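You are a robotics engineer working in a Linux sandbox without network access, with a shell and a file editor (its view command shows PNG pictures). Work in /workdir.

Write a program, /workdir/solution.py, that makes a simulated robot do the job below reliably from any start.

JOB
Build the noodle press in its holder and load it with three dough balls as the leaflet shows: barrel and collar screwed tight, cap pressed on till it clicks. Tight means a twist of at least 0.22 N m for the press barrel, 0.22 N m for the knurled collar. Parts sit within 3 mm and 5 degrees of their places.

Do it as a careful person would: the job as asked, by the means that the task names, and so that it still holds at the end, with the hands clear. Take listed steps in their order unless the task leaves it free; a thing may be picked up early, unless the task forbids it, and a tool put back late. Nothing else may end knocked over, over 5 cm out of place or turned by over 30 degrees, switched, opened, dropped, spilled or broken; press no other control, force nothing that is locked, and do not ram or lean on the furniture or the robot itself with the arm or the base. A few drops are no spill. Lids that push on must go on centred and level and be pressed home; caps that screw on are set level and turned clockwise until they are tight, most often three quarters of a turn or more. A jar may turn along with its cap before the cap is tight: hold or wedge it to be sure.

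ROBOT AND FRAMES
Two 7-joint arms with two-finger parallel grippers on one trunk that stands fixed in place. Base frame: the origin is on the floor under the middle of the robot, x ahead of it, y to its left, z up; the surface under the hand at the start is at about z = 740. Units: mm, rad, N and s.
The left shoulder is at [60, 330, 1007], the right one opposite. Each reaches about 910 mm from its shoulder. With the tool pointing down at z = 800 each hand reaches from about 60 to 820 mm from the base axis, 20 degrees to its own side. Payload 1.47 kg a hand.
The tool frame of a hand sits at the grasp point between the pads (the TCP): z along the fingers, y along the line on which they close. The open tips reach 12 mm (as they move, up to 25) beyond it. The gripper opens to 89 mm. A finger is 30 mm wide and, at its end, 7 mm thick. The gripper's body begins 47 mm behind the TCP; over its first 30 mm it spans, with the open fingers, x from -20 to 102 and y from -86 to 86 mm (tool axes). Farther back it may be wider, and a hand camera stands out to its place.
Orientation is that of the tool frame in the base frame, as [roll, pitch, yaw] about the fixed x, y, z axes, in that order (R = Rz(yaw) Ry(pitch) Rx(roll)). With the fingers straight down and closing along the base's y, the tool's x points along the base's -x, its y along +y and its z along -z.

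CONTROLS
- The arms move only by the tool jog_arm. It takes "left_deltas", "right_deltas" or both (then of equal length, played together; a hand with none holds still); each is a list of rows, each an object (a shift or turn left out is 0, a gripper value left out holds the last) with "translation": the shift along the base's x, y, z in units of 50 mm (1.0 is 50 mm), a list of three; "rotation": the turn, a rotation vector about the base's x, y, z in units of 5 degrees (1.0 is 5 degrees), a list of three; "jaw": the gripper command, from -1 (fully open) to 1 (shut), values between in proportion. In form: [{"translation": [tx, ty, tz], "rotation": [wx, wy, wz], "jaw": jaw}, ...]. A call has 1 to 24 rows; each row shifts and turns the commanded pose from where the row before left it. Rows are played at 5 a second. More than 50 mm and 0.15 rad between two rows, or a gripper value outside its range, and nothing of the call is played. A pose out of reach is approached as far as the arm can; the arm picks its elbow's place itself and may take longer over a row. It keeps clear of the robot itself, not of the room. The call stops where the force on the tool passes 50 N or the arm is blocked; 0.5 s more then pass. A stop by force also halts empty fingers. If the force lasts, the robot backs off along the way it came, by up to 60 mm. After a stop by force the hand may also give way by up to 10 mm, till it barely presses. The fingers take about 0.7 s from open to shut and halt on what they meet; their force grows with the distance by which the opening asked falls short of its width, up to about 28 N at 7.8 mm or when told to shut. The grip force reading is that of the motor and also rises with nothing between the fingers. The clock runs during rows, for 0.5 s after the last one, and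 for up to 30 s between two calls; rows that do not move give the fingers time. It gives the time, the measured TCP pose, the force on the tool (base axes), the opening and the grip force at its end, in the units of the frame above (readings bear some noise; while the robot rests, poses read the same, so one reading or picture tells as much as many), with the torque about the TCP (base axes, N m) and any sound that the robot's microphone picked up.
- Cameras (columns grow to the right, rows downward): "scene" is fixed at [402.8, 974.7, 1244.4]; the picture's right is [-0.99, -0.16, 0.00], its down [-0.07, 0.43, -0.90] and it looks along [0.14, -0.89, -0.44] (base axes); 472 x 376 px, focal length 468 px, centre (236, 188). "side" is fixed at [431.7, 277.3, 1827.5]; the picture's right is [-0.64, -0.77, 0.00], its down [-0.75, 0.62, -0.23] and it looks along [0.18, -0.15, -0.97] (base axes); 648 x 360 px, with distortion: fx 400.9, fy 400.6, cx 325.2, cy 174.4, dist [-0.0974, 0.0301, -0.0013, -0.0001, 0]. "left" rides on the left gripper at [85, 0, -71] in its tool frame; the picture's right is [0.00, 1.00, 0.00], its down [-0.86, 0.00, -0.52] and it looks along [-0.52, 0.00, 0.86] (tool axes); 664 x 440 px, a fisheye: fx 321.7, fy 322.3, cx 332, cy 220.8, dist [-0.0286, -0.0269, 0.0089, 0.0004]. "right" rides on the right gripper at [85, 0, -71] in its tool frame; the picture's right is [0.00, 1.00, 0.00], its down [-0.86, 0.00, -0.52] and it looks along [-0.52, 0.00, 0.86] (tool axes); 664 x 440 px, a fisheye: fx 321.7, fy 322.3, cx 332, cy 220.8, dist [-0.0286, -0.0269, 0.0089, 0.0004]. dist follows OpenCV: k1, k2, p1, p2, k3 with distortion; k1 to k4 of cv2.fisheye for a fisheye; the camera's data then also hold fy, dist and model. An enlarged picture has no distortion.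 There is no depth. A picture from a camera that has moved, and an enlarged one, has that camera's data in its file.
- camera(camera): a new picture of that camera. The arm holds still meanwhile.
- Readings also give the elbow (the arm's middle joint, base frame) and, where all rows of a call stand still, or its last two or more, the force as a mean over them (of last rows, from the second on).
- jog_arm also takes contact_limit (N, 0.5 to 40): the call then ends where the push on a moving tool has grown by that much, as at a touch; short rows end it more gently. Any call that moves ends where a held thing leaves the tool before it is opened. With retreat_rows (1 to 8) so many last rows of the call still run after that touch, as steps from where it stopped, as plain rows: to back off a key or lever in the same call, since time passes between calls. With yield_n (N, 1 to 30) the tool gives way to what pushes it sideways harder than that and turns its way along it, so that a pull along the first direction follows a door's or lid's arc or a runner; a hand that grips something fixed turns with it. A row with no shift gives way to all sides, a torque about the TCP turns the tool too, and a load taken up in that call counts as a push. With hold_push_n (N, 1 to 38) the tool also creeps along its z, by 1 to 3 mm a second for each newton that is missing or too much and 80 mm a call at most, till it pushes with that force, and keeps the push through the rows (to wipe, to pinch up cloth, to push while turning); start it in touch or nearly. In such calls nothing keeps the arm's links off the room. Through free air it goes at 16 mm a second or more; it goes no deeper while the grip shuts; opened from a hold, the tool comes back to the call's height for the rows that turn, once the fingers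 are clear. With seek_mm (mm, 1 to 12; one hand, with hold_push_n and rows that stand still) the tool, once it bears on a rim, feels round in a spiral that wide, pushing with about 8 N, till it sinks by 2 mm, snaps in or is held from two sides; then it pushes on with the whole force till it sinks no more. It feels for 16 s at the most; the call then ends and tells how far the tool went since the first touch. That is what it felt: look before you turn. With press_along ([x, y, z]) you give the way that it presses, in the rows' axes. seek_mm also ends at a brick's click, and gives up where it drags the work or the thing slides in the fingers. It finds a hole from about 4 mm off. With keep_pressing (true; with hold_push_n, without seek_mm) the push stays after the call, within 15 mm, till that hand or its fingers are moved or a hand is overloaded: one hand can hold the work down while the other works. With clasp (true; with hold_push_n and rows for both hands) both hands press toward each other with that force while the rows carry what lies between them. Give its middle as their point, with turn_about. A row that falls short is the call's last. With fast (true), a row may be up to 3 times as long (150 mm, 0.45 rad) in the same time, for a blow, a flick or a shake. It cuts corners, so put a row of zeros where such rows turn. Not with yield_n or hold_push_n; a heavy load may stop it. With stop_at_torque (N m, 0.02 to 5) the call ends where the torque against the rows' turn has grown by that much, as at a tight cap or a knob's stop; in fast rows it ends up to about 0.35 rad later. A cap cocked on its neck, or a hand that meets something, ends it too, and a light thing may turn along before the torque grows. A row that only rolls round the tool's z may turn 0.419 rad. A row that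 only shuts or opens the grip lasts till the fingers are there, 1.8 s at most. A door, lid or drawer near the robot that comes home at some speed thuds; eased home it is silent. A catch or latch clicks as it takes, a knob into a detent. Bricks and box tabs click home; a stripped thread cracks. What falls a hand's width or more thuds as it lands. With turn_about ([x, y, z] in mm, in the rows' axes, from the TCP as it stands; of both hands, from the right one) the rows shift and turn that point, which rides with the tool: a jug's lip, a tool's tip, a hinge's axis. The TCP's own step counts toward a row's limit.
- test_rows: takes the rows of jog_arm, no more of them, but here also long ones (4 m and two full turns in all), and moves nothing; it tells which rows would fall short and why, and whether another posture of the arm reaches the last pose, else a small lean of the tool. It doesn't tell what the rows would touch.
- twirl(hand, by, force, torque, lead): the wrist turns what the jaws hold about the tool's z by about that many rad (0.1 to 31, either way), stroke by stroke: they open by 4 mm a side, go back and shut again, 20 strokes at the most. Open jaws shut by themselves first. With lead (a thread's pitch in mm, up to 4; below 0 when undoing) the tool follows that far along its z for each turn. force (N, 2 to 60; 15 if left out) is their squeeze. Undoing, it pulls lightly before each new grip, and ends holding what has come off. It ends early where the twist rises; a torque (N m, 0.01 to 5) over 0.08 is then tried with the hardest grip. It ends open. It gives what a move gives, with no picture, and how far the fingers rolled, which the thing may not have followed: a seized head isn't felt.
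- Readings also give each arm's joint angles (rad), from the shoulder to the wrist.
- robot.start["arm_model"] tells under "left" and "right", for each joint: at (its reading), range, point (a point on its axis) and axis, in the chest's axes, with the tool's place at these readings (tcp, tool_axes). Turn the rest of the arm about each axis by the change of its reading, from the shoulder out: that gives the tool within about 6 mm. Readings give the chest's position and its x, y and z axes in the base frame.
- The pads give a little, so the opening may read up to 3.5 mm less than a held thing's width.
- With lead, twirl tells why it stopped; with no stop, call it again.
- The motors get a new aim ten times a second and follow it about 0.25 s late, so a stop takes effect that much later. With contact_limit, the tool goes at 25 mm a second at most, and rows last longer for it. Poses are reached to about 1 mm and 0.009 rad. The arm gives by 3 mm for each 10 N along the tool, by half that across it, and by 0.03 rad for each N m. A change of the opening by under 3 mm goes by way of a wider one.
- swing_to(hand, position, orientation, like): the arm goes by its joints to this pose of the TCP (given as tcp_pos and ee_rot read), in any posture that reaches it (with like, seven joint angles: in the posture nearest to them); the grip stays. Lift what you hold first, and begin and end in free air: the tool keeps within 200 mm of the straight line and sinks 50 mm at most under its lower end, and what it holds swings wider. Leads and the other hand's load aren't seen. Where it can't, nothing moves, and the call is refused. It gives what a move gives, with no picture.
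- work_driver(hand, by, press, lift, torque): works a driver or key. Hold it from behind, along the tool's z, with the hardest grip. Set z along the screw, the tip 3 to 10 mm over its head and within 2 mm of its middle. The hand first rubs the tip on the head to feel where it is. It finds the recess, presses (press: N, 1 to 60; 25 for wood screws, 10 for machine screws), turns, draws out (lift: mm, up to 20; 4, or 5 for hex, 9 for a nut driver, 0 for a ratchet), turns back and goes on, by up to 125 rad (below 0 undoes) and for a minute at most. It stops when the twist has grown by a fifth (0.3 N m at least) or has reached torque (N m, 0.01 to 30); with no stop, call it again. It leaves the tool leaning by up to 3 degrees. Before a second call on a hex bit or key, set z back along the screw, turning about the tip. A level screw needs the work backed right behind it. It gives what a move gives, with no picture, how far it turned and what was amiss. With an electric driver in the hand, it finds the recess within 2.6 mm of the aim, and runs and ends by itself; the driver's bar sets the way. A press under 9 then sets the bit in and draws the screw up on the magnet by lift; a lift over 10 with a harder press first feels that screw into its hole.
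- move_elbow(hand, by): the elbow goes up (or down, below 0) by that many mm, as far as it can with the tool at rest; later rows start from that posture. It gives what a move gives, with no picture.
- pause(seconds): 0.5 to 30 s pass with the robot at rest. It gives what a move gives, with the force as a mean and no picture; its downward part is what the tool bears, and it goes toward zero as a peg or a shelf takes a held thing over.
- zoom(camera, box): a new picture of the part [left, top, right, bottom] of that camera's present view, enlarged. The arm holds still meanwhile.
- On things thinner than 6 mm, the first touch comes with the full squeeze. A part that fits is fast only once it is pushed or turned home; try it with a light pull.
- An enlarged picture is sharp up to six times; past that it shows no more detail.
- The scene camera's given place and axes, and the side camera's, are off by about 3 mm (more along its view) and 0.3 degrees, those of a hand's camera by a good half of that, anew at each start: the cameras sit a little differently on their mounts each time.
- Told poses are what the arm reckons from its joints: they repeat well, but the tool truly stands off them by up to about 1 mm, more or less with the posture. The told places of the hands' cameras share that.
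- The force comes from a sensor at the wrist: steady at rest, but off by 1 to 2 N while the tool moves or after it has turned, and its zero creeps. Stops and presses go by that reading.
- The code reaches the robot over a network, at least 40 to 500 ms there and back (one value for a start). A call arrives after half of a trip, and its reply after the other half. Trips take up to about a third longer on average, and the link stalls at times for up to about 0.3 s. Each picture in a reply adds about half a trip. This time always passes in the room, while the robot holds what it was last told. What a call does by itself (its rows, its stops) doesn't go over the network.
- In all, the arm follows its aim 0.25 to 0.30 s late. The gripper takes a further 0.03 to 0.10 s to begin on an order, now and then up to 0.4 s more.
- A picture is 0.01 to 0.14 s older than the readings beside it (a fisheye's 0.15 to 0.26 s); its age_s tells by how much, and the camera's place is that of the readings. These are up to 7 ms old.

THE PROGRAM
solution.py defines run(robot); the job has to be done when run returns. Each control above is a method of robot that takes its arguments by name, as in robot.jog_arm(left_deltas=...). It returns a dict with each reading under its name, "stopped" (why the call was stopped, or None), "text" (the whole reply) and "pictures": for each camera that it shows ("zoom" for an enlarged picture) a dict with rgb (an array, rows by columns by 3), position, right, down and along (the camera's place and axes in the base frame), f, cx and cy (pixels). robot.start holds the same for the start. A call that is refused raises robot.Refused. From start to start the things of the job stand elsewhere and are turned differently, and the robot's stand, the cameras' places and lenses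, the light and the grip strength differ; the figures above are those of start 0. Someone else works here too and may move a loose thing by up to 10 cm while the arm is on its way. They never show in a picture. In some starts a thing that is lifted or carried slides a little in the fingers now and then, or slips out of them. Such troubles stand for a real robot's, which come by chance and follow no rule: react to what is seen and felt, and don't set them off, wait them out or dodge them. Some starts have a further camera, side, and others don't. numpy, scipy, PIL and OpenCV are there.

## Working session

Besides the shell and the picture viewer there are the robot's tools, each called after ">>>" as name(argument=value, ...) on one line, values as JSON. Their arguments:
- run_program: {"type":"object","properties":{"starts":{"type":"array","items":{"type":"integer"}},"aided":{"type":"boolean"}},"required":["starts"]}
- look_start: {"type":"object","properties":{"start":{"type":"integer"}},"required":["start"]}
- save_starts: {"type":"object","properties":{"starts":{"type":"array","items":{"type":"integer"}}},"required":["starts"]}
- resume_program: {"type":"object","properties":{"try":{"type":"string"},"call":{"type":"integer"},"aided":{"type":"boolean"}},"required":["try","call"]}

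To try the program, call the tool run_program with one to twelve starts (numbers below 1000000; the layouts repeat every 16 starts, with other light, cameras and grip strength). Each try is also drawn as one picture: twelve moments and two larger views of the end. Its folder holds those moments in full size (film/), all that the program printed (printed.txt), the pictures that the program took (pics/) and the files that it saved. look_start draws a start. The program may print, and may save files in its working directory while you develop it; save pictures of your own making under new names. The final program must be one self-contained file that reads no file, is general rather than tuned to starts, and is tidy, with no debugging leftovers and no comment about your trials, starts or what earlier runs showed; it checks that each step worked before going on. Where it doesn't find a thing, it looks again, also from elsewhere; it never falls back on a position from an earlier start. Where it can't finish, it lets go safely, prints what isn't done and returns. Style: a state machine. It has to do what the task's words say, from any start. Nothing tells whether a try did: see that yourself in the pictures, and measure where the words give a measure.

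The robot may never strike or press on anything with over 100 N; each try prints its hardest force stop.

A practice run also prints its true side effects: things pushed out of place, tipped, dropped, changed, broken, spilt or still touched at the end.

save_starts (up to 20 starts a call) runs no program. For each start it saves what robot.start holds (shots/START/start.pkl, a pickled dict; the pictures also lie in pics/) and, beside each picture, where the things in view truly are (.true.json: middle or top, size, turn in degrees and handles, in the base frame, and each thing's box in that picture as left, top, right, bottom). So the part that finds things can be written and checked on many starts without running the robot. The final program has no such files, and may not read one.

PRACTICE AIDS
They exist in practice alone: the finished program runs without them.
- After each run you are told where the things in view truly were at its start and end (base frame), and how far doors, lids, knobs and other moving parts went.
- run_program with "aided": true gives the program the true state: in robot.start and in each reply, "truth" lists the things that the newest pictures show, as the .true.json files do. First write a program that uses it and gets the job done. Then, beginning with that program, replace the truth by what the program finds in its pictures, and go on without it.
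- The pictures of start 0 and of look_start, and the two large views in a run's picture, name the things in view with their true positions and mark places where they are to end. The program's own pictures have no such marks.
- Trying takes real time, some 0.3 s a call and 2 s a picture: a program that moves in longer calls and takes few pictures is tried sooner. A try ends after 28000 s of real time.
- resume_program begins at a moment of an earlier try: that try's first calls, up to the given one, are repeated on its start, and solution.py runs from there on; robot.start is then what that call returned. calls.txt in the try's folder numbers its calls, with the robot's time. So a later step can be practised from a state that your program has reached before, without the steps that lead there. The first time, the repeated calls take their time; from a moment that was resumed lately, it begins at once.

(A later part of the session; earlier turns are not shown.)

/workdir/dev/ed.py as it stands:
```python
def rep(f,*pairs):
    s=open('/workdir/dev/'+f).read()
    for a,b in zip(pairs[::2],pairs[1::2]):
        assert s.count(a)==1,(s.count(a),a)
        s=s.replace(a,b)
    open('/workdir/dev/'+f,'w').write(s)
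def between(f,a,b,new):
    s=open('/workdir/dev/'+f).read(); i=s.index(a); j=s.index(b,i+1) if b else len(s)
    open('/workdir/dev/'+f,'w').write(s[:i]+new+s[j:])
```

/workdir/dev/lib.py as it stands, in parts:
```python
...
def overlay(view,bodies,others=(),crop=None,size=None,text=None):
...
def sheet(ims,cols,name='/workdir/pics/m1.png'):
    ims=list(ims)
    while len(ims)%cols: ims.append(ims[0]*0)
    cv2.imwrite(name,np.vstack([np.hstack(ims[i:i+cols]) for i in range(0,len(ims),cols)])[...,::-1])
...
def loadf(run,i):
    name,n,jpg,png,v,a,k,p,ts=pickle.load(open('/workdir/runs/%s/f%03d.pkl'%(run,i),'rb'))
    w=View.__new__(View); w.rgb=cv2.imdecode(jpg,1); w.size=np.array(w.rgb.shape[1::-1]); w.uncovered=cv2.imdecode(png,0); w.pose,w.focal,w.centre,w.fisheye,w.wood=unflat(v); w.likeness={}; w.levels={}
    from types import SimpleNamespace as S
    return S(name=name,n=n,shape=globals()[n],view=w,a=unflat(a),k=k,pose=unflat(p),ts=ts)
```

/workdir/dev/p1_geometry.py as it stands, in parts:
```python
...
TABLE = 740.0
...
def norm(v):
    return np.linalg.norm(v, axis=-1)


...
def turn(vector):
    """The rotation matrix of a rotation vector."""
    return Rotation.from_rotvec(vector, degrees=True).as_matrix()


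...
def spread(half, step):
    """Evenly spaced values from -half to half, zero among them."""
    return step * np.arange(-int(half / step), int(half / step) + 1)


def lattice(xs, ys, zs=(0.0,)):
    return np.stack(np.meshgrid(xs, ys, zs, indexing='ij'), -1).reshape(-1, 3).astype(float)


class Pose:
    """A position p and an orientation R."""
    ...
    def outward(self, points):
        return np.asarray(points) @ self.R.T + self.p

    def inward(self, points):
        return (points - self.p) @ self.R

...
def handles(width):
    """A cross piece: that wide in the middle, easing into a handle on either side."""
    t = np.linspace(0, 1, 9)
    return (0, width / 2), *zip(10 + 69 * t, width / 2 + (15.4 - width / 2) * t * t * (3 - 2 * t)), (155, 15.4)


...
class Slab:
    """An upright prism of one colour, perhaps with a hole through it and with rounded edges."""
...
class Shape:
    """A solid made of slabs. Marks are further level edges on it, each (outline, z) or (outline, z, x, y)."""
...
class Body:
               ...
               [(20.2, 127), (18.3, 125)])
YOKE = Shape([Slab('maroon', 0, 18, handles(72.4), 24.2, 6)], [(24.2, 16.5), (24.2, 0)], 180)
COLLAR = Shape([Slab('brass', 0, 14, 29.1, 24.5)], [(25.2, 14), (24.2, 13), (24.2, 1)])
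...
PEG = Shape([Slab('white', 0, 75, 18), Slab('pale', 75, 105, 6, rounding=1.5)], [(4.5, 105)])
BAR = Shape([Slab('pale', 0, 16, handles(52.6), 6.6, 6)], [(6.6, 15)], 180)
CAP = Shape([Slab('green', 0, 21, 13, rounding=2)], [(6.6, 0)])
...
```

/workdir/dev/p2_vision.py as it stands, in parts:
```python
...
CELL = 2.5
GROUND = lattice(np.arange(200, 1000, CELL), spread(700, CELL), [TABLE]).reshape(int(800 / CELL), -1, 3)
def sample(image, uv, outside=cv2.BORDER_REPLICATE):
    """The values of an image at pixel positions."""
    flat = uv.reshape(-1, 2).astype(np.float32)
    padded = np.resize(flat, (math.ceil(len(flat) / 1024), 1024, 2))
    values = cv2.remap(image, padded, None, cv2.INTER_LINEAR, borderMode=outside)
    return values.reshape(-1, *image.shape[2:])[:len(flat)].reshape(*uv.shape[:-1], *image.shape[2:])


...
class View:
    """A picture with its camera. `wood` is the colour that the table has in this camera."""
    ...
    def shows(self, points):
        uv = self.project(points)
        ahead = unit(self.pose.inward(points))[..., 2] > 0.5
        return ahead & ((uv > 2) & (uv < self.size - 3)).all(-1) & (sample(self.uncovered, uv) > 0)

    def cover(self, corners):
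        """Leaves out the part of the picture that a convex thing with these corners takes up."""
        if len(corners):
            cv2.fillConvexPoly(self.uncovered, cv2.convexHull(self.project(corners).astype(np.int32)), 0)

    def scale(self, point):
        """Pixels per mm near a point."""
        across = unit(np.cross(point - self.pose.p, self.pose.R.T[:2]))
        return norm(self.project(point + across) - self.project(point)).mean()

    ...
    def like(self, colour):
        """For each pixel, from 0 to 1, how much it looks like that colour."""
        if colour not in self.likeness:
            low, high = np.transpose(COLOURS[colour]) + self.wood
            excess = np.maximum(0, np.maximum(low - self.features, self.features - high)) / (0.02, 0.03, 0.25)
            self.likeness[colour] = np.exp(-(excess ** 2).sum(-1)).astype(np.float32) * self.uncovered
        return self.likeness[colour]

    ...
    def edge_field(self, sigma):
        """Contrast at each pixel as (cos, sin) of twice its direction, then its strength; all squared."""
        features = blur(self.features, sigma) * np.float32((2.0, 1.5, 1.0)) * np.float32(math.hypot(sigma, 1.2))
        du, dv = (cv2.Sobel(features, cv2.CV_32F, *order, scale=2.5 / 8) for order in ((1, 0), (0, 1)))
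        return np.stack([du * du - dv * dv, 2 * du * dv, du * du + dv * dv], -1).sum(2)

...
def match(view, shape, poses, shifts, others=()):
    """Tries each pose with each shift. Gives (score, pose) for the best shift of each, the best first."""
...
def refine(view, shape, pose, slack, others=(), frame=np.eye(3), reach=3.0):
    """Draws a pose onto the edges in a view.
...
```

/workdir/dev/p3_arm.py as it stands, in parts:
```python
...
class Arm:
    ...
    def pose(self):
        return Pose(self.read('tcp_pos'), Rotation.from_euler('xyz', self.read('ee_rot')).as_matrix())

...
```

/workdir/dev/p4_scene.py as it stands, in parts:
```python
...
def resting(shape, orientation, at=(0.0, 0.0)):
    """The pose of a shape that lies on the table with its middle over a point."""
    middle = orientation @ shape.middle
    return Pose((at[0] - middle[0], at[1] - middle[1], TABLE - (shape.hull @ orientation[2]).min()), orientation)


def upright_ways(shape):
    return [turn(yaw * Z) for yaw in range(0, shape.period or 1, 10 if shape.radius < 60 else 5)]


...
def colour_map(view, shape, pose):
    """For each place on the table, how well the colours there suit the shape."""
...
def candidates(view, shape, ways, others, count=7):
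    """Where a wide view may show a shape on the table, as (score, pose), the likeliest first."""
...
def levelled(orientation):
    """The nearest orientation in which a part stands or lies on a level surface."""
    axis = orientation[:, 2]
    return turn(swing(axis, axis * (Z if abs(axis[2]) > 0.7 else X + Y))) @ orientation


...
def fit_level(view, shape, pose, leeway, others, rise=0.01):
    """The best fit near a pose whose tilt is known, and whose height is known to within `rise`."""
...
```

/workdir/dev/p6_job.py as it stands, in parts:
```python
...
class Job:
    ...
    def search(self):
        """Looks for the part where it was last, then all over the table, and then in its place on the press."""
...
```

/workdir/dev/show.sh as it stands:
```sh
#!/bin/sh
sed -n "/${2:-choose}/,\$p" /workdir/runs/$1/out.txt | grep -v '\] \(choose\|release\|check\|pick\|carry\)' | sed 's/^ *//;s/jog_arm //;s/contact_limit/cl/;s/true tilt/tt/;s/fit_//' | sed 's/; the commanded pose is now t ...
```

>>> resume_program(try="023_start10", call=384, aided=true)

```text
start 10: the program ran to its end; ended at 1092 s after 51 calls; force stops 0; side effects: none; picture: runs/025_start10/film.png
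truly, at the start (base frame, mm): six-sided die ring middle [483.0, 177.0, 757.0], turned 10.0 degrees; seven-hole die middle [543.0, 303.0, 747.0], turned 56.0 degrees; rubber seal middle [624.0, 283.0, 752.0], turned 97.0 degrees; dark handle yoke middle [743.0, 198.0, 749.0], turned -93.0 degrees; stiff dough ball middle [334.0, -218.0, 754.0], turned 97.0 degrees; stiff dough ball middle [531.0, -156.0, 762.0], turned 72.0 degrees; stiff dough ball middle [618.0, -195.0, 754.0], turned 159.0 degrees; plunger peg middle [464.0, -169.0, 792.0], turned -76.0 degrees; pale plunger bar middle [738.0, -182.0, 748.0], turned 91.0 degrees; press barrel middle [630.0, 140.0, 803.0], turned 39.0 degrees; knurled collar middle [449.0, -19.0, 747.0], turned 144.0 degrees; plunger cap middle [581.0, -104.0, 750.0], turned -66.0 degrees
truly, at the end (base frame, mm): six-sided die ring middle [595.0, 20.0, 771.0], turned -28.0 degrees; rubber seal middle [596.0, 20.0, 776.0], turned 38.0 degrees; dark handle yoke middle [595.0, 21.0, 880.0], turned -92.0 degrees; plunger peg middle [594.0, 22.0, 928.0], turned -62.0 degrees; pale plunger bar middle [594.0, 25.0, 959.0], turned 90.0 degrees; press barrel middle [595.0, 20.0, 842.0], turned -58.0 degrees; knurled collar middle [595.0, 20.0, 896.0], turned 132.0 degrees; plunger cap middle [594.0, 26.0, 978.0], turned -67.0 degrees; press leaflet middle [916.0, 135.0, 873.0], turned -91.0 degrees; purple lined steaming tray middle [580.0, -495.0, 765.0], turned -96.0 degrees
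axis [594.6  20.4 779.0] closing [-0.9 -0.5  0.0]
first cap off [-0.2  5.3] [([594.0, 23.0], 4), ([594.0, 26.0], 4)]
F [1.0 1.6 1.5] [  0.2  -3.7 214.8]
held cap off [-0.8 -2.8] [([594.0, 19.0], 2), ([593.0, 17.0], 2)]
F [0.0 2.3 2.6] [ -0.9   0.6 214.8]
held cap off [-0.9  0.4] [([594.0, 20.0], 2), ([592.0, 21.0], 2)]
after (5, -1) cap off [-0.4  5.3] [([594.0, 22.0], 4), ([593.0, 25.0], 4)]
F [0.6 0.7 2.6] [  0.5  -6.3 215.7]
held cap off [ 0.0 -4.8] [([595.0, 18.0], 3), ([594.0, 15.0], 3)]
F [0.0 1.8 2.7] [ -0.0   1.6 215.4]
held cap off [0.0 1.6] [([594.0, 21.0], 2), ([593.0, 22.0], 2)]
after (7, -2) cap off [0.1 5.0] [([594.0, 22.0], 3), ([594.0, 25.0], 3)]
F [0.5 0.9 0.6] [ -0.1   1.9 215.1]
held cap off [0.0 1.6] [([594.0, 21.0], 2), ([594.0, 22.0], 2)]
after (-1,) cap off [-1.0  4.5] [([594.0, 22.0], 3), ([593.0, 25.0], 3)]
F [1.2 1.2 0.4] [ -0.4  -3.9 215.0]
held cap off [-0.7 -2.8] [([594.0, 19.0], 2), ([593.0, 17.0], 2)]
F [0.4 1.4 1.0] [ -0.0  -0.3 214.8]
held cap off [-0.2 -0.2] [([594.0, 20.0], 1), ([594.0, 20.0], 1)]
after (5, 0) cap off [0.1 5.6] [([594.0, 22.0], 4), ([594.0, 26.0], 4)]
```

```bash
cd /workdir/dev; grep -n "approach\|  plan\|TROUBLE" ../runs/023_start11/out.txt | sed 's/^[0-9]*: *//' | tr '\n' ' ' | sed 's/\[/\n[/g' | cut -c1-150; echo; ./show.sh 023_start9 "approach bar" 200 | awk '/approach (yoke|collar|dough|peg|cap)/{p=0} /approach bar/{p=1} p'
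```

```text
[56 t=92 cpu=27] approach die ring plan left cost 0.7 grasp 0.6 lean 15 twist 144 open 64  
[76 t=130 cpu=30] approach die plan left cost 0.2 grasp 0.0 lean 0 twist 199 open 55  
[100 t=169 cpu=33] approach seal plan left cost 2.8 grasp 0.0 lean 0 twist 54 open 73  
[127 t=226 cpu=36] approach barrel plan right cost 0.2 grasp 0.0 lean 0 twist 161 open 72  
[152 t=362 cpu=46] approach cap plan left cost 7.8 grasp 2.6 lean 0 twist 122 open 42 aside 
[172 t=411 cpu=54] approach yoke plan left cost 4.6 grasp 0.0 lean 0 twist 91 open 88  
[199 t=464 cpu=58] approach collar plan right cost 4.8 grasp 0.6 lean 15 twist 253 open 74 aside 
[220 t=510 cpu=63] approach collar plan left cost 0.6 grasp 0.0 lean 0 twist 192 open 74  
[248 t=657 cpu=67] approach dough ball 1 plan right cost 0.4 grasp 0.0 lean 0 twist 187 open 44  
[270 t=699 cpu=70] approach dough ball 2 plan right cost 0.5 grasp 0.0 lean 0 twist 64 open 44  
[295 t=740 cpu=73] approach dough ball 3 plan left cost 0.2 grasp 0.0 lean 0 twist 154 open 44  
[321 t=787 cpu=77] approach peg plan left cost 0.8 grasp 0.6 lean 15 twist 68 open 52  
[344 t=834 cpu=81] approach bar plan right cost 4.4 grasp 0.6 lean 15 twist 109 open 68  
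[348 t=848 cpu=83] approach bar plan right cost 4.1 grasp 1.6 lean 30 twist 103 open 68  
[351 t=853 cpu=84] approach bar plan right cost 3.2 grasp 0.6 lean 15 twist 109 open 68  
[354 t=858 cpu=85] approach bar plan right cost 4.0 grasp 1.6 lean 30 twist 103 open 68  
[357 t=862 cpu=86] approach bar plan right cost 2.7 grasp 0.6 lean 15 twist 110 open 68  
[360 t=867 cpu=87] approach bar plan right cost 3.7 grasp 1.6 lean 30 twist 103 open 68  
[363 t=872 cpu=88] approach bar plan right cost 2.9 grasp 0.6 lean 15 twist 109 open 68  
[366 t=876 cpu=88] approach bar plan right cost 4.3 grasp 1.6 lean 30 twist 103 open 68  
[369 t=881 cpu=89] approach bar plan right cost 3.0 grasp 0.6 lean 15 twist 110 open 68  
[372 t=886 cpu=90] approach bar plan right cost 3.9 grasp 1.6 lean 30 twist 103 open 68  
[375 t=891 cpu=91] approach bar plan right cost 2.7 grasp 0.6 lean 15 twist 109 open 68  
[378 t=896 cpu=92] approach bar plan right cost 4.1 grasp 1.6 lean 30 twist 103 open 68  
[381 t=899 cpu=93] approach bar plan right cost 3.2 grasp 0.6 lean 15 twist 109 open 68  
[384 t=904 cpu=94] approach bar plan right cost 3.5 grasp 1.6 lean 30 twist 103 open 68  
[387 t=910 cpu=95] approach bar plan right cost 2.5 grasp 0.6 lean 15 twist 110 open 68  
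[390 t=914 cpu=96] approach bar plan right cost 3.6 grasp 1.6 lean 30 twist 103 open 68  
[393 t=919 cpu=97] approach bar plan right cost 2.6 grasp 0.6 lean 15 twist 109 open 68  
[396 t=923 cpu=98] approach bar plan right cost 3.8 grasp 1.6 lean 30 twist 103 open 68  
[399 t=927 cpu=99] approach bar plan right cost 2.9 grasp 0.6 lean 15 twist 110 open 68  
[402 t=931 cpu=100] approach bar plan right cost 3.9 grasp 1.6 lean 30 twist 103 open 68  
[405 t=935 cpu=101] approach bar plan right cost 2.9 grasp 0.6 lean 15 twist 109 open 68  
[408 t=938 cpu=101] approach bar plan right cost 3.8 grasp 1.6 lean 30 twist 103 open 68  
[411 t=943 cpu=102] approach bar plan right cost 2.8 grasp 0.6 lean 15 twist 109 open 68  
[414 t=947 cpu=103] approach bar plan right cost 3.7 grasp 1.6 lean 30 twist 103 open 68  
[417 t=952 cpu=104] approach bar plan right cost 2.9 grasp 0.6 lean 15 twist 109 open 68  
[420 t=956 cpu=105] approach bar plan right cost 4.0 grasp 1.6 lean 30 twist 103 open 68  
[423 t=960 cpu=106] approach bar plan right cost 2.6 grasp 0.6 lean 15 twist 109 open 68  
[426 t=965 cpu=106] approach bar plan right cost 3.8 grasp 1.6 lean 30 twist 103 open 68  
[429 t=969 cpu=107] approach bar plan right cost 2.7 grasp 0.6 lean 15 twist 110 open 68  
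[432 t=973 cpu=108] approach bar plan right cost 3.6 grasp 1.6 lean 30 twist 103 open 68  
[435 t=978 cpu=109] approach bar plan right cost 2.3 grasp 0.6 lean 15 twist 109 open 68  
[438 t=981 cpu=110] approach bar plan right cost 3.7 grasp 1.6 lean 30 twist 103 open 68  
[441 t=985 cpu=111] approach bar plan right cost 2.9 grasp 0.6 lean 15 twist 110 open 68  
[444 t=990 cpu=111] approach bar plan right cost 3.8 grasp 1.6 lean 30 twist 103 open 68  
[447 t=994 cpu=113] approach bar plan right cost 2.4 grasp 0.6 lean 15 twist 110 open 68  
[450 t=998 cpu=113] approach bar plan right cost 3.8 grasp 1.6 lean 30 twist 103 open 68  
[453 t=1003 cpu=115] approach bar plan right cost 2.6 grasp 0.6 lean 15 twist 109 open 68  
[456 t=1008 cpu=115] approach bar plan right cost 3.8 grasp 1.6 lean 30 twist 103 open 68  
[459 t=1013 cpu=116] approach bar plan right cost 2.8 grasp 0.6 lean 15 twist 109 open 68  
[462 t=1017 cpu=117] approach bar plan right cost 3.7 grasp 1.6 lean 30 twist 103 open 68  
[465 t=1022 cpu=118] approach bar plan right cost 2.5 grasp 0.6 lean 15 twist 109 open 68  
[468 t=1026 cpu=119] approach bar plan right cost 3.3 grasp 1.6 lean 30 twist 103 open 68  
[471 t=1031 cpu=120] approach bar plan right cost 2.4 grasp 0.6 lean 15 twist 109 open 68  
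[474 t=1034 cpu=121] approach bar plan right cost 3.5 grasp 1.6 lean 30 twist 103 open 68  
[477 t=1039 cpu=122] approach bar plan right cost 2.5 grasp 0.6 lean 15 twist 110 open 68  
[480 t=1044 cpu=123] approach bar plan right cost 3.5 grasp 1.6 lean 30 twist 103 open 68  
[483 t=1048 cpu=124] approach bar plan right cost 2.7 grasp 0.6 lean 15 twist 110 open 68  
[504 t=1092 cpu=129] approach cap plan left cost 0.4 grasp 0.0 lean 0 twist 149 open 42  

[128 t=226 cpu=35] approach barrel
#42 loose BARREL [688.4 306.9 803.5] tilt 0.0 yaw -0.0 e 0.84 c 0.71 err [0.4 0.9 0.5] tt 0 yaw 75.0
plan left cost 0.4 grasp 0.0 lean 0 twist 77 open 72 
#43 refine BARREL [657.8 158.5 873.6] tilt 0.6 yaw 60.0 e 0.92 c 0.85 err [0.8 0.5 1.6] tt 0 yaw 135.0
#44 freely BARREL [657.9 158.5 873.7] tilt 0.6 yaw 60.0 e 0.92 c 0.84 err [0.9 0.5 1.7] tt 0 yaw 135.0
#45 level RING [696.1 120.1 771.5] tilt 0.0 yaw 89.9 e 0.78 c 0.79 err [1.1 1.1 0.5] tt 0 yaw -150.0
load [ 0.2  0.4 89.6] w 56.2 twist 151
[142 t=249 cpu=37] insert barrel
148 {'cl': 4} [695.4, 121.4, 877.6] F [-0.4, -0.1, -2.0] w 56.2 touch
[148 t=260 cpu=37] screw barrel
149 {'hold_push_n': 8} [695.8, 120.9, 877.6] F [-3.7, 1.4, 6.0] w 56.2
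150 twirl {'by': 6.283185307179586, 'force': 25, 'torque': 0.35, 'lead': 3.0} [695.4, 120.3, 874.8] F [0.1, 0.2, 0.4] w 70.6 fingers rolled: 6.283 strokes: 4
151 twirl {'by': 6.283185307179586, 'force': 25, 'torque': 0.35, 'lead': 3.0} [695.2, 120.3, 871.6] F [-0.1, -0.2, 0.1] w 70.6 fingers rolled: 6.283 strokes: 4
152 twirl {'by': 6.283185307179586, 'force': 25, 'torque': 0.35, 'lead': 3.0} [694.5, 121.0, 868.5] F [-0.4, -0.3, 0.4] w 70.6 fingers rolled: 6.283 strokes: 4
153 twirl {'by': 6.283185307179586, 'force': 25, 'torque': 0.35, 'lead': 3.0} [694.8, 121.2, 868.4] F [-0.3, -0.2, 0.0] w 69.8 fingers rolled: 0.175 strokes: 2 stopped: the twist at the wrist rose to 
[156 t=366 cpu=37] accept barrel
[350 t=851 cpu=76] approach bar
#91 loose BAR [819.5 -81.5 748.0] tilt 0.0 yaw 79.5 e 0.76 c 0.85 err [-1.5  0.5  0.0] tt 0 yaw 79.0
plan right cost 13.2 grasp 3.6 lean 16 twist 108 open 47 aside
356 {'cl': 4} [800.4, -171.6, 777.7] F [-0.5, -0.5, 1.2] w 46.8 touch
TROUBLE the fingers met something on the way down
[356 t=870 cpu=78] recover bar
[358 t=875 cpu=78] search bar
#92 loose BAR [824.9 -82.4 748.0] tilt 0.0 yaw 85.4 e 0.21 c 0.46 err [-27.1 -55.4  -0.0] tt 0 yaw 79.0
#93 loose BAR [ 618.4 -124.1  748.0] tilt 0.0 yaw 87.8 e 0.38 c 0.69 err [-233.6  -97.1   -0.0] tt 0 yaw 79.0
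#94 loose BAR [618.0 -94.5 748.0] tilt 0.0 yaw 89.5 e 0.37 c 0.74 err [-234.0  -67.5   -0.0] tt 0 yaw 79.0
#95 loose BAR [ 618.3 -133.2  748.0] tilt 0.0 yaw 87.8 e 0.38 c 0.69 err [-233.7 -106.2   -0.0] tt 0 yaw 79.0
#96 loose BAR [ 618.4 -157.1  748.0] tilt 0.0 yaw 88.1 e 0.35 c 0.64 err [-233.6 -130.1   -0.0] tt 0 yaw 79.0
#97 loose BAR [ 270.0 -374.0  748.0] tilt 0.0 yaw 90.1 e 0.27 c 0.53 err [-582.0 -347.0   -0.0] tt 0 yaw 79.0
#98 loose BAR [ 270.2 -396.6  748.0] tilt 0.0 yaw 90.1 e 0.28 c 0.60 err [-581.8 -369.6   -0.0] tt 0 yaw 79.0
#99 loose BAR [ 270.2 -404.7  748.0] tilt 0.0 yaw 90.1 e 0.28 c 0.61 err [-581.8 -377.7    0.0] tt 0 yaw 79.0
#100 loose BAR [ 270.2 -452.7  748.0] tilt 0.0 yaw 90.1 e 0.34 c 0.54 err [-581.8 -425.7    0.0] tt 0 yaw 79.0
#101 loose BAR [ 270.1 -464.5  748.0] tilt 0.0 yaw 90.1 e 0.35 c 0.47 err [-581.9 -437.5   -0.0] tt 0 yaw 79.0
#102 loose BAR [271.7 401.9 748.0] tilt 0.0 yaw 90.1 e 0.30 c 0.64 err [-580.3  428.9    0.0] tt 0 yaw 79.0
#103 loose BAR [271.6 441.9 748.0] tilt 0.0 yaw 90.0 e 0.30 c 0.68 err [-580.4  468.9    0.0] tt 0 yaw 79.0
#104 loose BAR [271.5 471.1 748.0] tilt 0.0 yaw 90.0 e 0.32 c 0.67 err [-580.5  498.1   -0.0] tt 0 yaw 79.0
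#105 loose BAR [260.2 498.2 748.0] tilt 0.0 yaw 85.3 e 0.13 c 0.86 err [-591.8  525.2   -0.0] tt 0 yaw 79.0
#106 loose BAR [269.3 308.7 748.0] tilt 0.0 yaw 90.2 e 0.25 c 0.70 err [-582.7  335.7   -0.0] tt 0 yaw 79.0
#107 loose BAR [854.4 -22.8 748.0] tilt 0.0 yaw 79.5 e 0.71 c 0.94 err [ 2.4  4.2 -0.0] tt 0 yaw 79.0
[395 t=943 cpu=104] approach bar
#108 loose BAR [851.5 -26.8 748.0] tilt 0.0 yaw 79.6 e 0.57 c 0.92 err [-0.5  0.2  0.0] tt 0 yaw 79.0
plan right cost 13.3 grasp 6.6 lean 23 twist 112 open 47 aside
[405 t=964 cpu=105] set_aside bar
409 {'cl': 3} [482.0, -50.4, 782.1] F [0.4, 0.1, 0.7] w 29.9 touch
#109 loose BAR [489.7  41.4 748.0] tilt 0.0 yaw 90.5 e 0.68 c 0.79 err [ 0.7 -0.6  0.0] tt 0 yaw 90.0
[413 t=981 cpu=108] approach bar
#110 loose BAR [490.1  42.1 748.0] tilt 0.0 yaw 90.5 e 0.60 c 0.77 err [1.1 0.1 0.0] tt 0 yaw 90.0
plan left cost 1.0 grasp 0.6 lean 15 twist 118 open 68 
#111 refine BAR [ 634.6  163.6 1010.5] tilt 0.0 yaw 90.1 e 0.86 c 0.68 err [0.6 0.6 1.5] tt 0 yaw 90.0
#112 freely BAR [ 634.6  163.6 1010.6] tilt 0.3 yaw 90.1 e 0.85 c 0.69 err [0.6 0.6 1.6] tt 0 yaw 90.0
#113 peg_ PEG [696.8 122.0 928.4] tilt 3.3 yaw 90.1 e 0.64 c 0.99 err [ 0.8  0.0 -0.6] tt 3 yaw -162.0
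load [-8.4  0.3 25.6] w 51.8 twist 100
[426 t=1011 cpu=112] insert bar
429 {'cl': 4} [700.0, 121.8, 978.6] F [-0.5, 0.1, 1.1] w 51.8 touch
#114 freely BAR [698.9 123.2 961.3] tilt 7.6 yaw 90.0 e 0.88 c 0.82 err [-0.1  1.2  2.3] tt 4 yaw 90.0
TROUBLE it is not seen in its place
[433 t=1030 cpu=113] recover bar
[433 t=1030 cpu=113] search bar
#115 loose BAR [699.3 123.0 962.1] tilt 7.4 yaw 90.1 e 0.88 c 0.80 err [0.3 1.0 3.1] tt 4 yaw 90.0
[434 t=1030 cpu=113] accept bar
```

```bash
cd /workdir/dev && grep "BAR" ../runs/023_start11/out.txt | sed 's/^ *//;s/fit_//' | cut -c1-130 | sed -n '1,9p;48,54p'; grep -h "loose \(BAR\|YOKE\)" ../runs/02[1-3]_*/out.txt | grep -v "tilt 0.0 " | sed 's/^ *//;s/fit_//' | cut -c1-130 | awk '!/ 7[01][0-9]\.[0-9] +-8/' | head
```

```text
#10 loose BAR [714.6 -83.8 748.0] tilt 0.0 yaw 86.7 e 0.72 c 0.81 err [ 1.6 -0.8 -0.0] true tilt 0 yaw -94.0
#24 loose BARREL [427.9 210.9 803.5] tilt 0.0 yaw 0.0 e 0.89 c 0.77 err [-0.1 -1.1  0.5] true tilt 0 yaw 108.0
#42 loose BARREL [427.0 211.4 803.5] tilt 0.0 yaw 0.0 e 0.90 c 0.79 err [-1.0 -0.6  0.5] true tilt 0 yaw 108.0
#43 refine BARREL [581.3  16.9 873.3] tilt 0.3 yaw -0.1 e 0.89 c 0.96 err [ 0.3 -0.1  1.3] true tilt 0 yaw 108.0
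#44 freely BARREL [581.3  16.9 873.3] tilt 0.3 yaw -0.1 e 0.89 c 0.96 err [ 0.3 -0.1  1.3] true tilt 0 yaw 108.0
#53 level BARREL [595.6  69.8 842.5] tilt 0.0 yaw 89.9 e 0.67 c 0.83 err [ 0.6 -0.2  0.5] true tilt 0 yaw 100.0
#62 level BARREL [594.7  69.4 842.5] tilt 0.0 yaw 89.9 e 0.75 c 0.87 err [-0.3 -0.6  0.5] true tilt 0 yaw 100.0
#67 level BARREL [595.3  69.4 842.5] tilt 0.0 yaw 89.9 e 0.71 c 0.89 err [ 0.3 -0.6  0.5] true tilt 0 yaw 98.0
#68 level BARREL [595.6  69.2 842.5] tilt 0.0 yaw 89.9 e 0.84 c 1.00 err [ 0.6 -0.8  0.5] true tilt 0 yaw 98.0
#123 loose BAR [712.4 -83.1 748.0] tilt 0.0 yaw 86.4 e 0.74 c 0.88 err [-0.6 -0.1  0.0] true tilt 0 yaw -94.0
#124 loose BAR [713.1 -84.5 752.2] tilt 5.7 yaw 86.4 e 0.84 c 0.91 err [ 0.1 -1.5  4.2] true tilt 0 yaw -94.0
#125 loose BAR [712.6 -83.8 748.0] tilt 0.0 yaw 86.4 e 0.77 c 0.88 err [-0.4 -0.8  0.0] true tilt 0 yaw -94.0
#126 loose BAR [713.1 -84.2 752.2] tilt 5.3 yaw 86.4 e 0.84 c 0.90 err [ 0.1 -1.2  4.2] true tilt 0 yaw -94.0
#127 loose BAR [712.4 -83.7 748.0] tilt 0.0 yaw 86.4 e 0.74 c 0.88 err [-0.6 -0.7  0.0] true tilt 0 yaw -94.0
#128 loose BAR [712.9 -84.2 751.9] tilt 5.6 yaw 86.4 e 0.84 c 0.90 err [-0.1 -1.2  3.9] true tilt 0 yaw -94.0
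#129 loose BAR [712.2 -83.6 748.0] tilt 0.0 yaw 86.4 e 0.74 c 0.89 err [-0.8 -0.6  0.0] true tilt 0 yaw -94.0
#90 loose BAR [713.0 -84.1 752.0] tilt 5.3 yaw 86.4 e 0.83 c 0.89 err [-0.0 -1.1  4.0] true tilt 0 yaw -94.0
#92 loose BAR [712.5 -83.2 751.9] tilt 5.2 yaw 86.5 e 0.83 c 0.90 err [-0.5 -0.2  3.9] true tilt 0 yaw -94.0
#94 loose BAR [712.9 -84.8 751.9] tilt 5.2 yaw 86.3 e 0.84 c 0.91 err [-0.1 -1.8  3.9] true tilt 0 yaw -94.0
#96 loose BAR [713.2 -84.6 752.3] tilt 5.4 yaw 86.4 e 0.83 c 0.90 err [ 0.2 -1.6  4.3] true tilt 0 yaw -94.0
#98 loose BAR [713.0 -84.2 752.0] tilt 5.0 yaw 86.4 e 0.84 c 0.91 err [ 0.0 -1.2  4.0] true tilt 0 yaw -94.0
#100 loose BAR [713.1 -84.6 752.2] tilt 5.5 yaw 86.4 e 0.84 c 0.91 err [ 0.1 -1.6  4.2] true tilt 0 yaw -94.0
#102 loose BAR [713.0 -84.3 751.9] tilt 5.3 yaw 86.5 e 0.83 c 0.90 err [-0.0 -1.3  3.9] true tilt 0 yaw -94.0
#104 loose BAR [713.3 -84.6 752.4] tilt 5.3 yaw 86.3 e 0.84 c 0.90 err [ 0.3 -1.6  4.4] true tilt 0 yaw -94.0
#106 loose BAR [713.1 -84.5 752.4] tilt 5.1 yaw 86.4 e 0.83 c 0.90 err [ 0.1 -1.5  4.4] true tilt 0 yaw -94.0
#108 loose BAR [713.0 -84.2 752.3] tilt 5.8 yaw 86.4 e 0.84 c 0.91 err [-0.0 -1.2  4.3] true tilt 0 yaw -94.0
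```

```bash
cd /workdir/dev && cat > t22.py <<'E'
from lib import *
ims=[]
for run,i in (('023_start11',124),('023_start9',108)):
    f=loadf(run,i); others=f.a[2]
    s=fit_level(f.view,f.shape,resting(f.shape,levelled(f.pose.R),f.pose.p),4,others)
    print(s.edges,s.count); ims.append(overlay(f.view,[Body(f.shape,s.pose)],others))
sheet(ims,2)
E
python3 t22.py
```

```text
0.4839343087159811 248
0.5900239264612698 141
```

View /workdir/pics/m1.png

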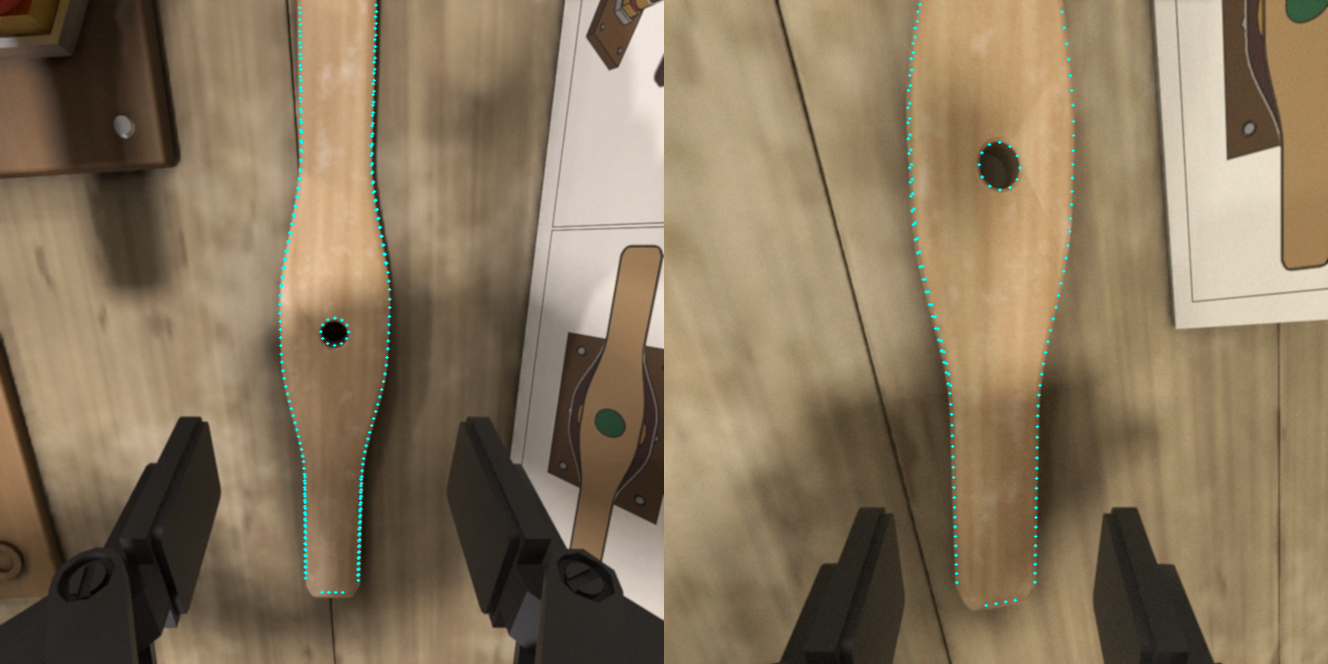

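```bash
cd /workdir/dev && nproc && cat > t23.py <<'E'
from lib import *
import re,sys
from scipy.optimize import minimize
N=sys.argv[1]
cases=[]
for d in sorted(glob.glob('/workdir/runs/0[12][0-9]_*'))[::-1]:
    if not os.path.exists(d+'/out.txt'): continue
    k=0
    for l in open(d+'/out.txt'):
        m=re.search(r'#(\d+) fit_loose %s '%N,l)
        if m and os.path.exists(d+'/f%03d.pkl'%int(m[1])):
            try: f=loadf(os.path.basename(d),int(m[1]))
            except Exception: continue
            if f.ts and norm(f.pose.outward(f.shape.middle)-f.ts[0]['centre'])<6 and not f.ts[0]['tilt'] and f.ts[0]['centre'][2]<751 and k<3:
                f.pose=resting(f.shape,levelled(f.pose.R),f.pose.outward(f.shape.middle)); k+=1
                fld=f.view.edge_field(0.15*f.view.scale(f.pose.outward(f.shape.middle))); f.view.edge_field=lambda s,fld=fld:fld
                cases.append(f)
cases=cases[:26]
def visible_patches(*a,**k): return np.zeros((0,3)),np.array([])
def hs(width,a,b,h,L):
    t = np.linspace(0, 1, 9)
    return (0, width / 2), *zip(a + (b-a) * t, width / 2 + (h - width / 2) * t * t * (3 - 2 * t)), (L, h)
if N=='BAR': x=[52.6,10,79,15.4,155,6,6.6]; st=[.4,2,2,.3,1.5,1,.3]; mk=lambda x:Shape([Slab('pale',0,16,hs(*x[:5]),6.6,x[5])],[(x[6],15)],180)
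if N=='YOKE': x=[72.4,10,79,15.4,155,6,24.2]; st=[.4,2,2,.3,1.5,1,.3]; mk=lambda x:Shape([Slab('maroon',0,18,hs(*x[:5]),24.2,x[5])],[(x[6],16.5),(24.2,0)],180)
if N=='COLLAR': x=[29.1,25.2,24.2,13,0.01]; st=[.2,.2,.2,.4,.4]; mk=lambda x:Shape([Slab('brass',0,14,x[0],24.5,abs(x[4]))],[(x[1],14),(x[2],x[3]),(x[2],1)])
def sc(x,full=False):
    s=mk(x); e=[refine(f.view,s,f.pose,(9,9,.01,.01,.01,9 if s.period else .01),()).edges for f in cases]
    return np.array(e) if full else np.mean(e)
x=np.array(x); st=np.array(st); best=sc(x); print(N,len(cases),best,sc(x,1),flush=True)
for r in range(4):
    for i in range(len(x)):
        for sg in (1,-1):
            ok=False
            while 1:
                y=x.copy(); y[i]+=sg*st[i]; v=sc(y)
                if v>best+1e-4: best,x,ok=v,y,True
                else: break
            if ok: break
    if r: st=st/2
    print(r,best,x,flush=True)
print(sc(x,1))
s=mk(x); print('free z',np.array([(lambda q:q.pose.p[2]-TABLE)(refine(f.view,s,f.pose,(9,9,9,.01,.01,9 if s.period else .01),())) for f in cases]))
E
for n in BAR YOKE COLLAR; do OMP_NUM_THREADS=1 timeout 560 python3 t23.py $n > /tmp/t23_$n.txt 2>&1 & done; wait; cat /tmp/t23_*.txt
```

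```text
2
BAR 26 0.7261781228655462 [0.76 0.77 0.72 0.82 0.86 0.85 0.7  0.48 0.77 0.81 0.54 0.68 0.55 0.77 0.67 0.88 0.77 0.6  0.78 0.77 0.83 0.74 0.79 0.7  0.65 0.62]
0 0.8020704487715101 [ 53.   10.   81.   15.7 156.5   7.    6.3]
1 0.8136010651943718 [ 53.4  10.   81.   16.  156.5   7.    6.3]
2 0.8273918359688733 [ 53.    10.    79.    16.   156.5    7.     6.45]
3 0.8360550726146473 [ 53.3   10.    78.5   16.   156.5    7.25   6.45]
[0.85 0.93 0.74 0.85 0.94 0.91 0.78 0.84 0.89 0.86 0.82 0.75 0.89 0.78 0.79 0.85 0.77 0.91 0.8  0.76 0.79 0.91 0.9  0.79 0.72 0.92]
free z [-0.01  0.46 -5.74 -0.11 -0.37 -0.41 -1.25  1.46  0.03  0.88  1.34 -0.87  0.75  1.5  -0.03 -2.05  0.3   0.57  0.67  0.46  2.09  1.16  0.21  1.02 -0.45 -0.06]
COLLAR 26 0.897405846325771 [0.92 0.94 0.85 0.92 0.91 0.91 0.9  0.96 0.84 0.92 0.7  0.79 0.95 0.91 0.95 0.9  0.94 0.91 0.9  0.91 0.9  0.91 0.89 0.92 0.92 0.88]
0 0.897405846325771 [29.1  25.2  24.2  13.    0.01]
1 0.897405846325771 [29.1  25.2  24.2  13.    0.01]
2 0.8980481773274487 [29.1  25.1  24.2  13.    0.01]
3 0.9010795438883589 [29.15 25.15 24.15 13.    0.01]
[0.92 0.95 0.86 0.93 0.9  0.9  0.91 0.96 0.85 0.93 0.7  0.77 0.94 0.93 0.96 0.91 0.94 0.91 0.9  0.92 0.91 0.91 0.9  0.92 0.92 0.87]
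free z [-0.04  0.16  0.16  0.41  0.16 -0.51  0.44 -0.87  0.94  0.58 -1.8  -1.7  -0.9   0.64  0.33  0.45 -0.97 -1.14  0.9   0.65  0.26  0.37  0.64 -0.28 -0.82 -1.04]
YOKE 26 0.6468578115568189 [0.58 0.62 0.71 0.46 0.75 0.7  0.79 0.66 0.5  0.53 0.6  0.64 0.79 0.62 0.72 0.67 0.68 0.68 0.68 0.7  0.53 0.68 0.73 0.63 0.57 0.59]
0 0.7034027903438337 [ 73.2  10.   81.   15.7 156.5   6.   24.2]
1 0.723750706950946 [ 72.8  10.   79.   15.7 156.5   6.   24.2]
2 0.7287781103718765 [ 73.2  10.   79.   15.7 156.5   6.   24.2]
3 0.7339942605342439 [ 73.2   10.5   79.    15.7  156.12   5.75  24.2 ]
[0.7  0.76 0.67 0.55 0.74 0.76 0.72 0.76 0.59 0.62 0.75 0.77 0.72 0.83 0.75 0.76 0.83 0.8  0.84 0.82 0.56 0.81 0.83 0.71 0.77 0.68]
free z [ 0.25  0.21 -0.17  0.61 -0.79 -0.35 -1.31 -0.24 -0.29  0.29  0.57 -0.42 -1.43  0.42 -0.53 -0.21  0.39 -0.27 -0.22  0.26 -1.55 -0.19 -0.88  0.98  0.48  0.49]
```

```bash
cd /workdir/dev && python3 - <<'E'
from ed import *
rep('p1_geometry.py',"(15.4 - width / 2)","(15.8 - width / 2)","(155, 15.4)","(156.4, 15.8)","handles(72.4)","handles(73.2)","handles(52.6), 6.6, 6)], [(6.6, 15)]","handles(53.2), 6.6, 7)], [(6.5, 15)]")
E
ls ../runs/023_start9/pics | grep -v zoom | grep png | tr '\n' ' '; ls ../runs/023_start9/pics | wc -l; sed -n '355,396p' ../runs/023_start9/calls.txt | grep -i camera | cut -c1-80
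```

```text
000_left.png 000_right.png 000_scene.png 000_side.png 001_left.png 002_right.png 006_left.png 009_right.png 010_left.png 011_right.png 013_left.png 042_right.png 060_right.png 069_right.png 073_left.png 075_left.png 409_right.png 415_right.png 418_right.png 426_left.png 428_left.png 434_left.png 436_left.png 438_left.png 442_right.png 445_right.png 254
360 876.1 s camera
366 885.4 s camera
368 889.3 s camera
376 903.1 s camera
378 907.1 s camera
384 915.5 s camera
386 921.1 s camera
388 926.7 s camera
391 936.5 s camera
394 943.0 s camera
```

```bash
cd /workdir/dev && cat >> lib.py <<'E'
def loadpic(run,name,wood=None):
    d=json.load(open(f'/workdir/runs/{run}/pics/{name}.json')); d['rgb']=cv2.imread(f'/workdir/runs/{run}/pics/{name}.png')[...,::-1].copy(); return View(d,wood)
def loads(run,call):
    s=pickle.load(open(f'/workdir/runs/{run}/s{call}.pkl','rb')); s['bodies']={k:Body(globals()[n],Pose(p,R)) for k,(n,p,R) in s['bodies'].items()}; return s
E
cat > t24.py <<'E'
from lib import *
s=loads('023_start9',356); B=s['bodies']; others=[b for k,b in B.items() if k not in('bar','leaflet')]
true=resting(BAR,turn(79*Z),(852,-27)); ims=[]
for n in '415_right 418_right 426_left 428_left 442_right 445_right'.split():
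    v=loadpic('023_start9',n,s['arms']['right' in n][0]); fr=B['leaflet'].hull; v.cover(fr[v.pose.inward(fr)[:,2]>0])
    c=candidates(v,BAR,upright_ways(BAR),others); m=colour_map(v,BAR,resting(BAR,turn(80*Z)))
    print(n,'shows %.2f'%v.shows(true.outward(BAR.hull)).mean(),'map %.2f'%sample(m.astype(np.float32),(true.p-GROUND[0,0])[None,1::-1]/CELL)[0],'true %.2f'%(match(v,BAR,[true],lattice(spread(4,1),spread(4,1)),others) or [[0]])[0][0],[(round(float(a),2),*p.p[:2].astype(int).tolist()) for a,p in c])
    im=v.rgb.copy(); im[v.like('pale')>.5]//=np.uint8((2,1,1)); im[v.uncovered==0]//=2; ims.append(cv2.resize(im,None,fx=.7,fy=.7))
sheet(ims,3)
E
python3 t24.py
```

```text
415_right shows 0.96 map 0.56 true 0.51 [(0.51, 854, -24), (0.46, 873, 123), (0.44, 852, -39), (0.43, 855, -3), (0.4, 847, -64), (0.38, 860, 25), (0.34, 843, -91)]
418_right shows 0.89 map 0.52 true 0.64 [(0.73, 850, -26), (0.71, 268, -390), (0.69, 858, -13), (0.66, 269, -424), (0.61, 269, -450), (0.59, 850, -52), (0.51, 840, -74)]
426_left shows 0.95 map 0.08 true 0.68 [(0.48, 615, -87), (0.46, 617, -154), (0.45, 616, -52), (0.45, 615, -125), (0.45, 617, -30), (0.4, 617, -169), (0.38, 613, -113)]
428_left shows 0.91 map 0.12 true 0.75 [(0.68, 272, 538), (0.68, 270, 436), (0.67, 272, 461), (0.62, 262, 497), (0.54, 258, 402), (0.48, 255, 428), (0.45, 248, 456)]
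442_right shows 0.93 map 0.14 true 0.30 [(0.62, 261, 300), (0.54, 260, 241), (0.51, 259, 262), (0.49, 257, 217), (0.48, 615, -98), (0.48, 614, -160), (0.47, 614, -131)]
445_right shows 0.93 map 0.82 true 1.00 [(0.99, 853, -29), (0.96, 855, -20), (0.79, 857, 4), (0.75, 849, -54), (0.74, 860, 29), (0.64, 844, -79), (0.5, 840, -104)]
```

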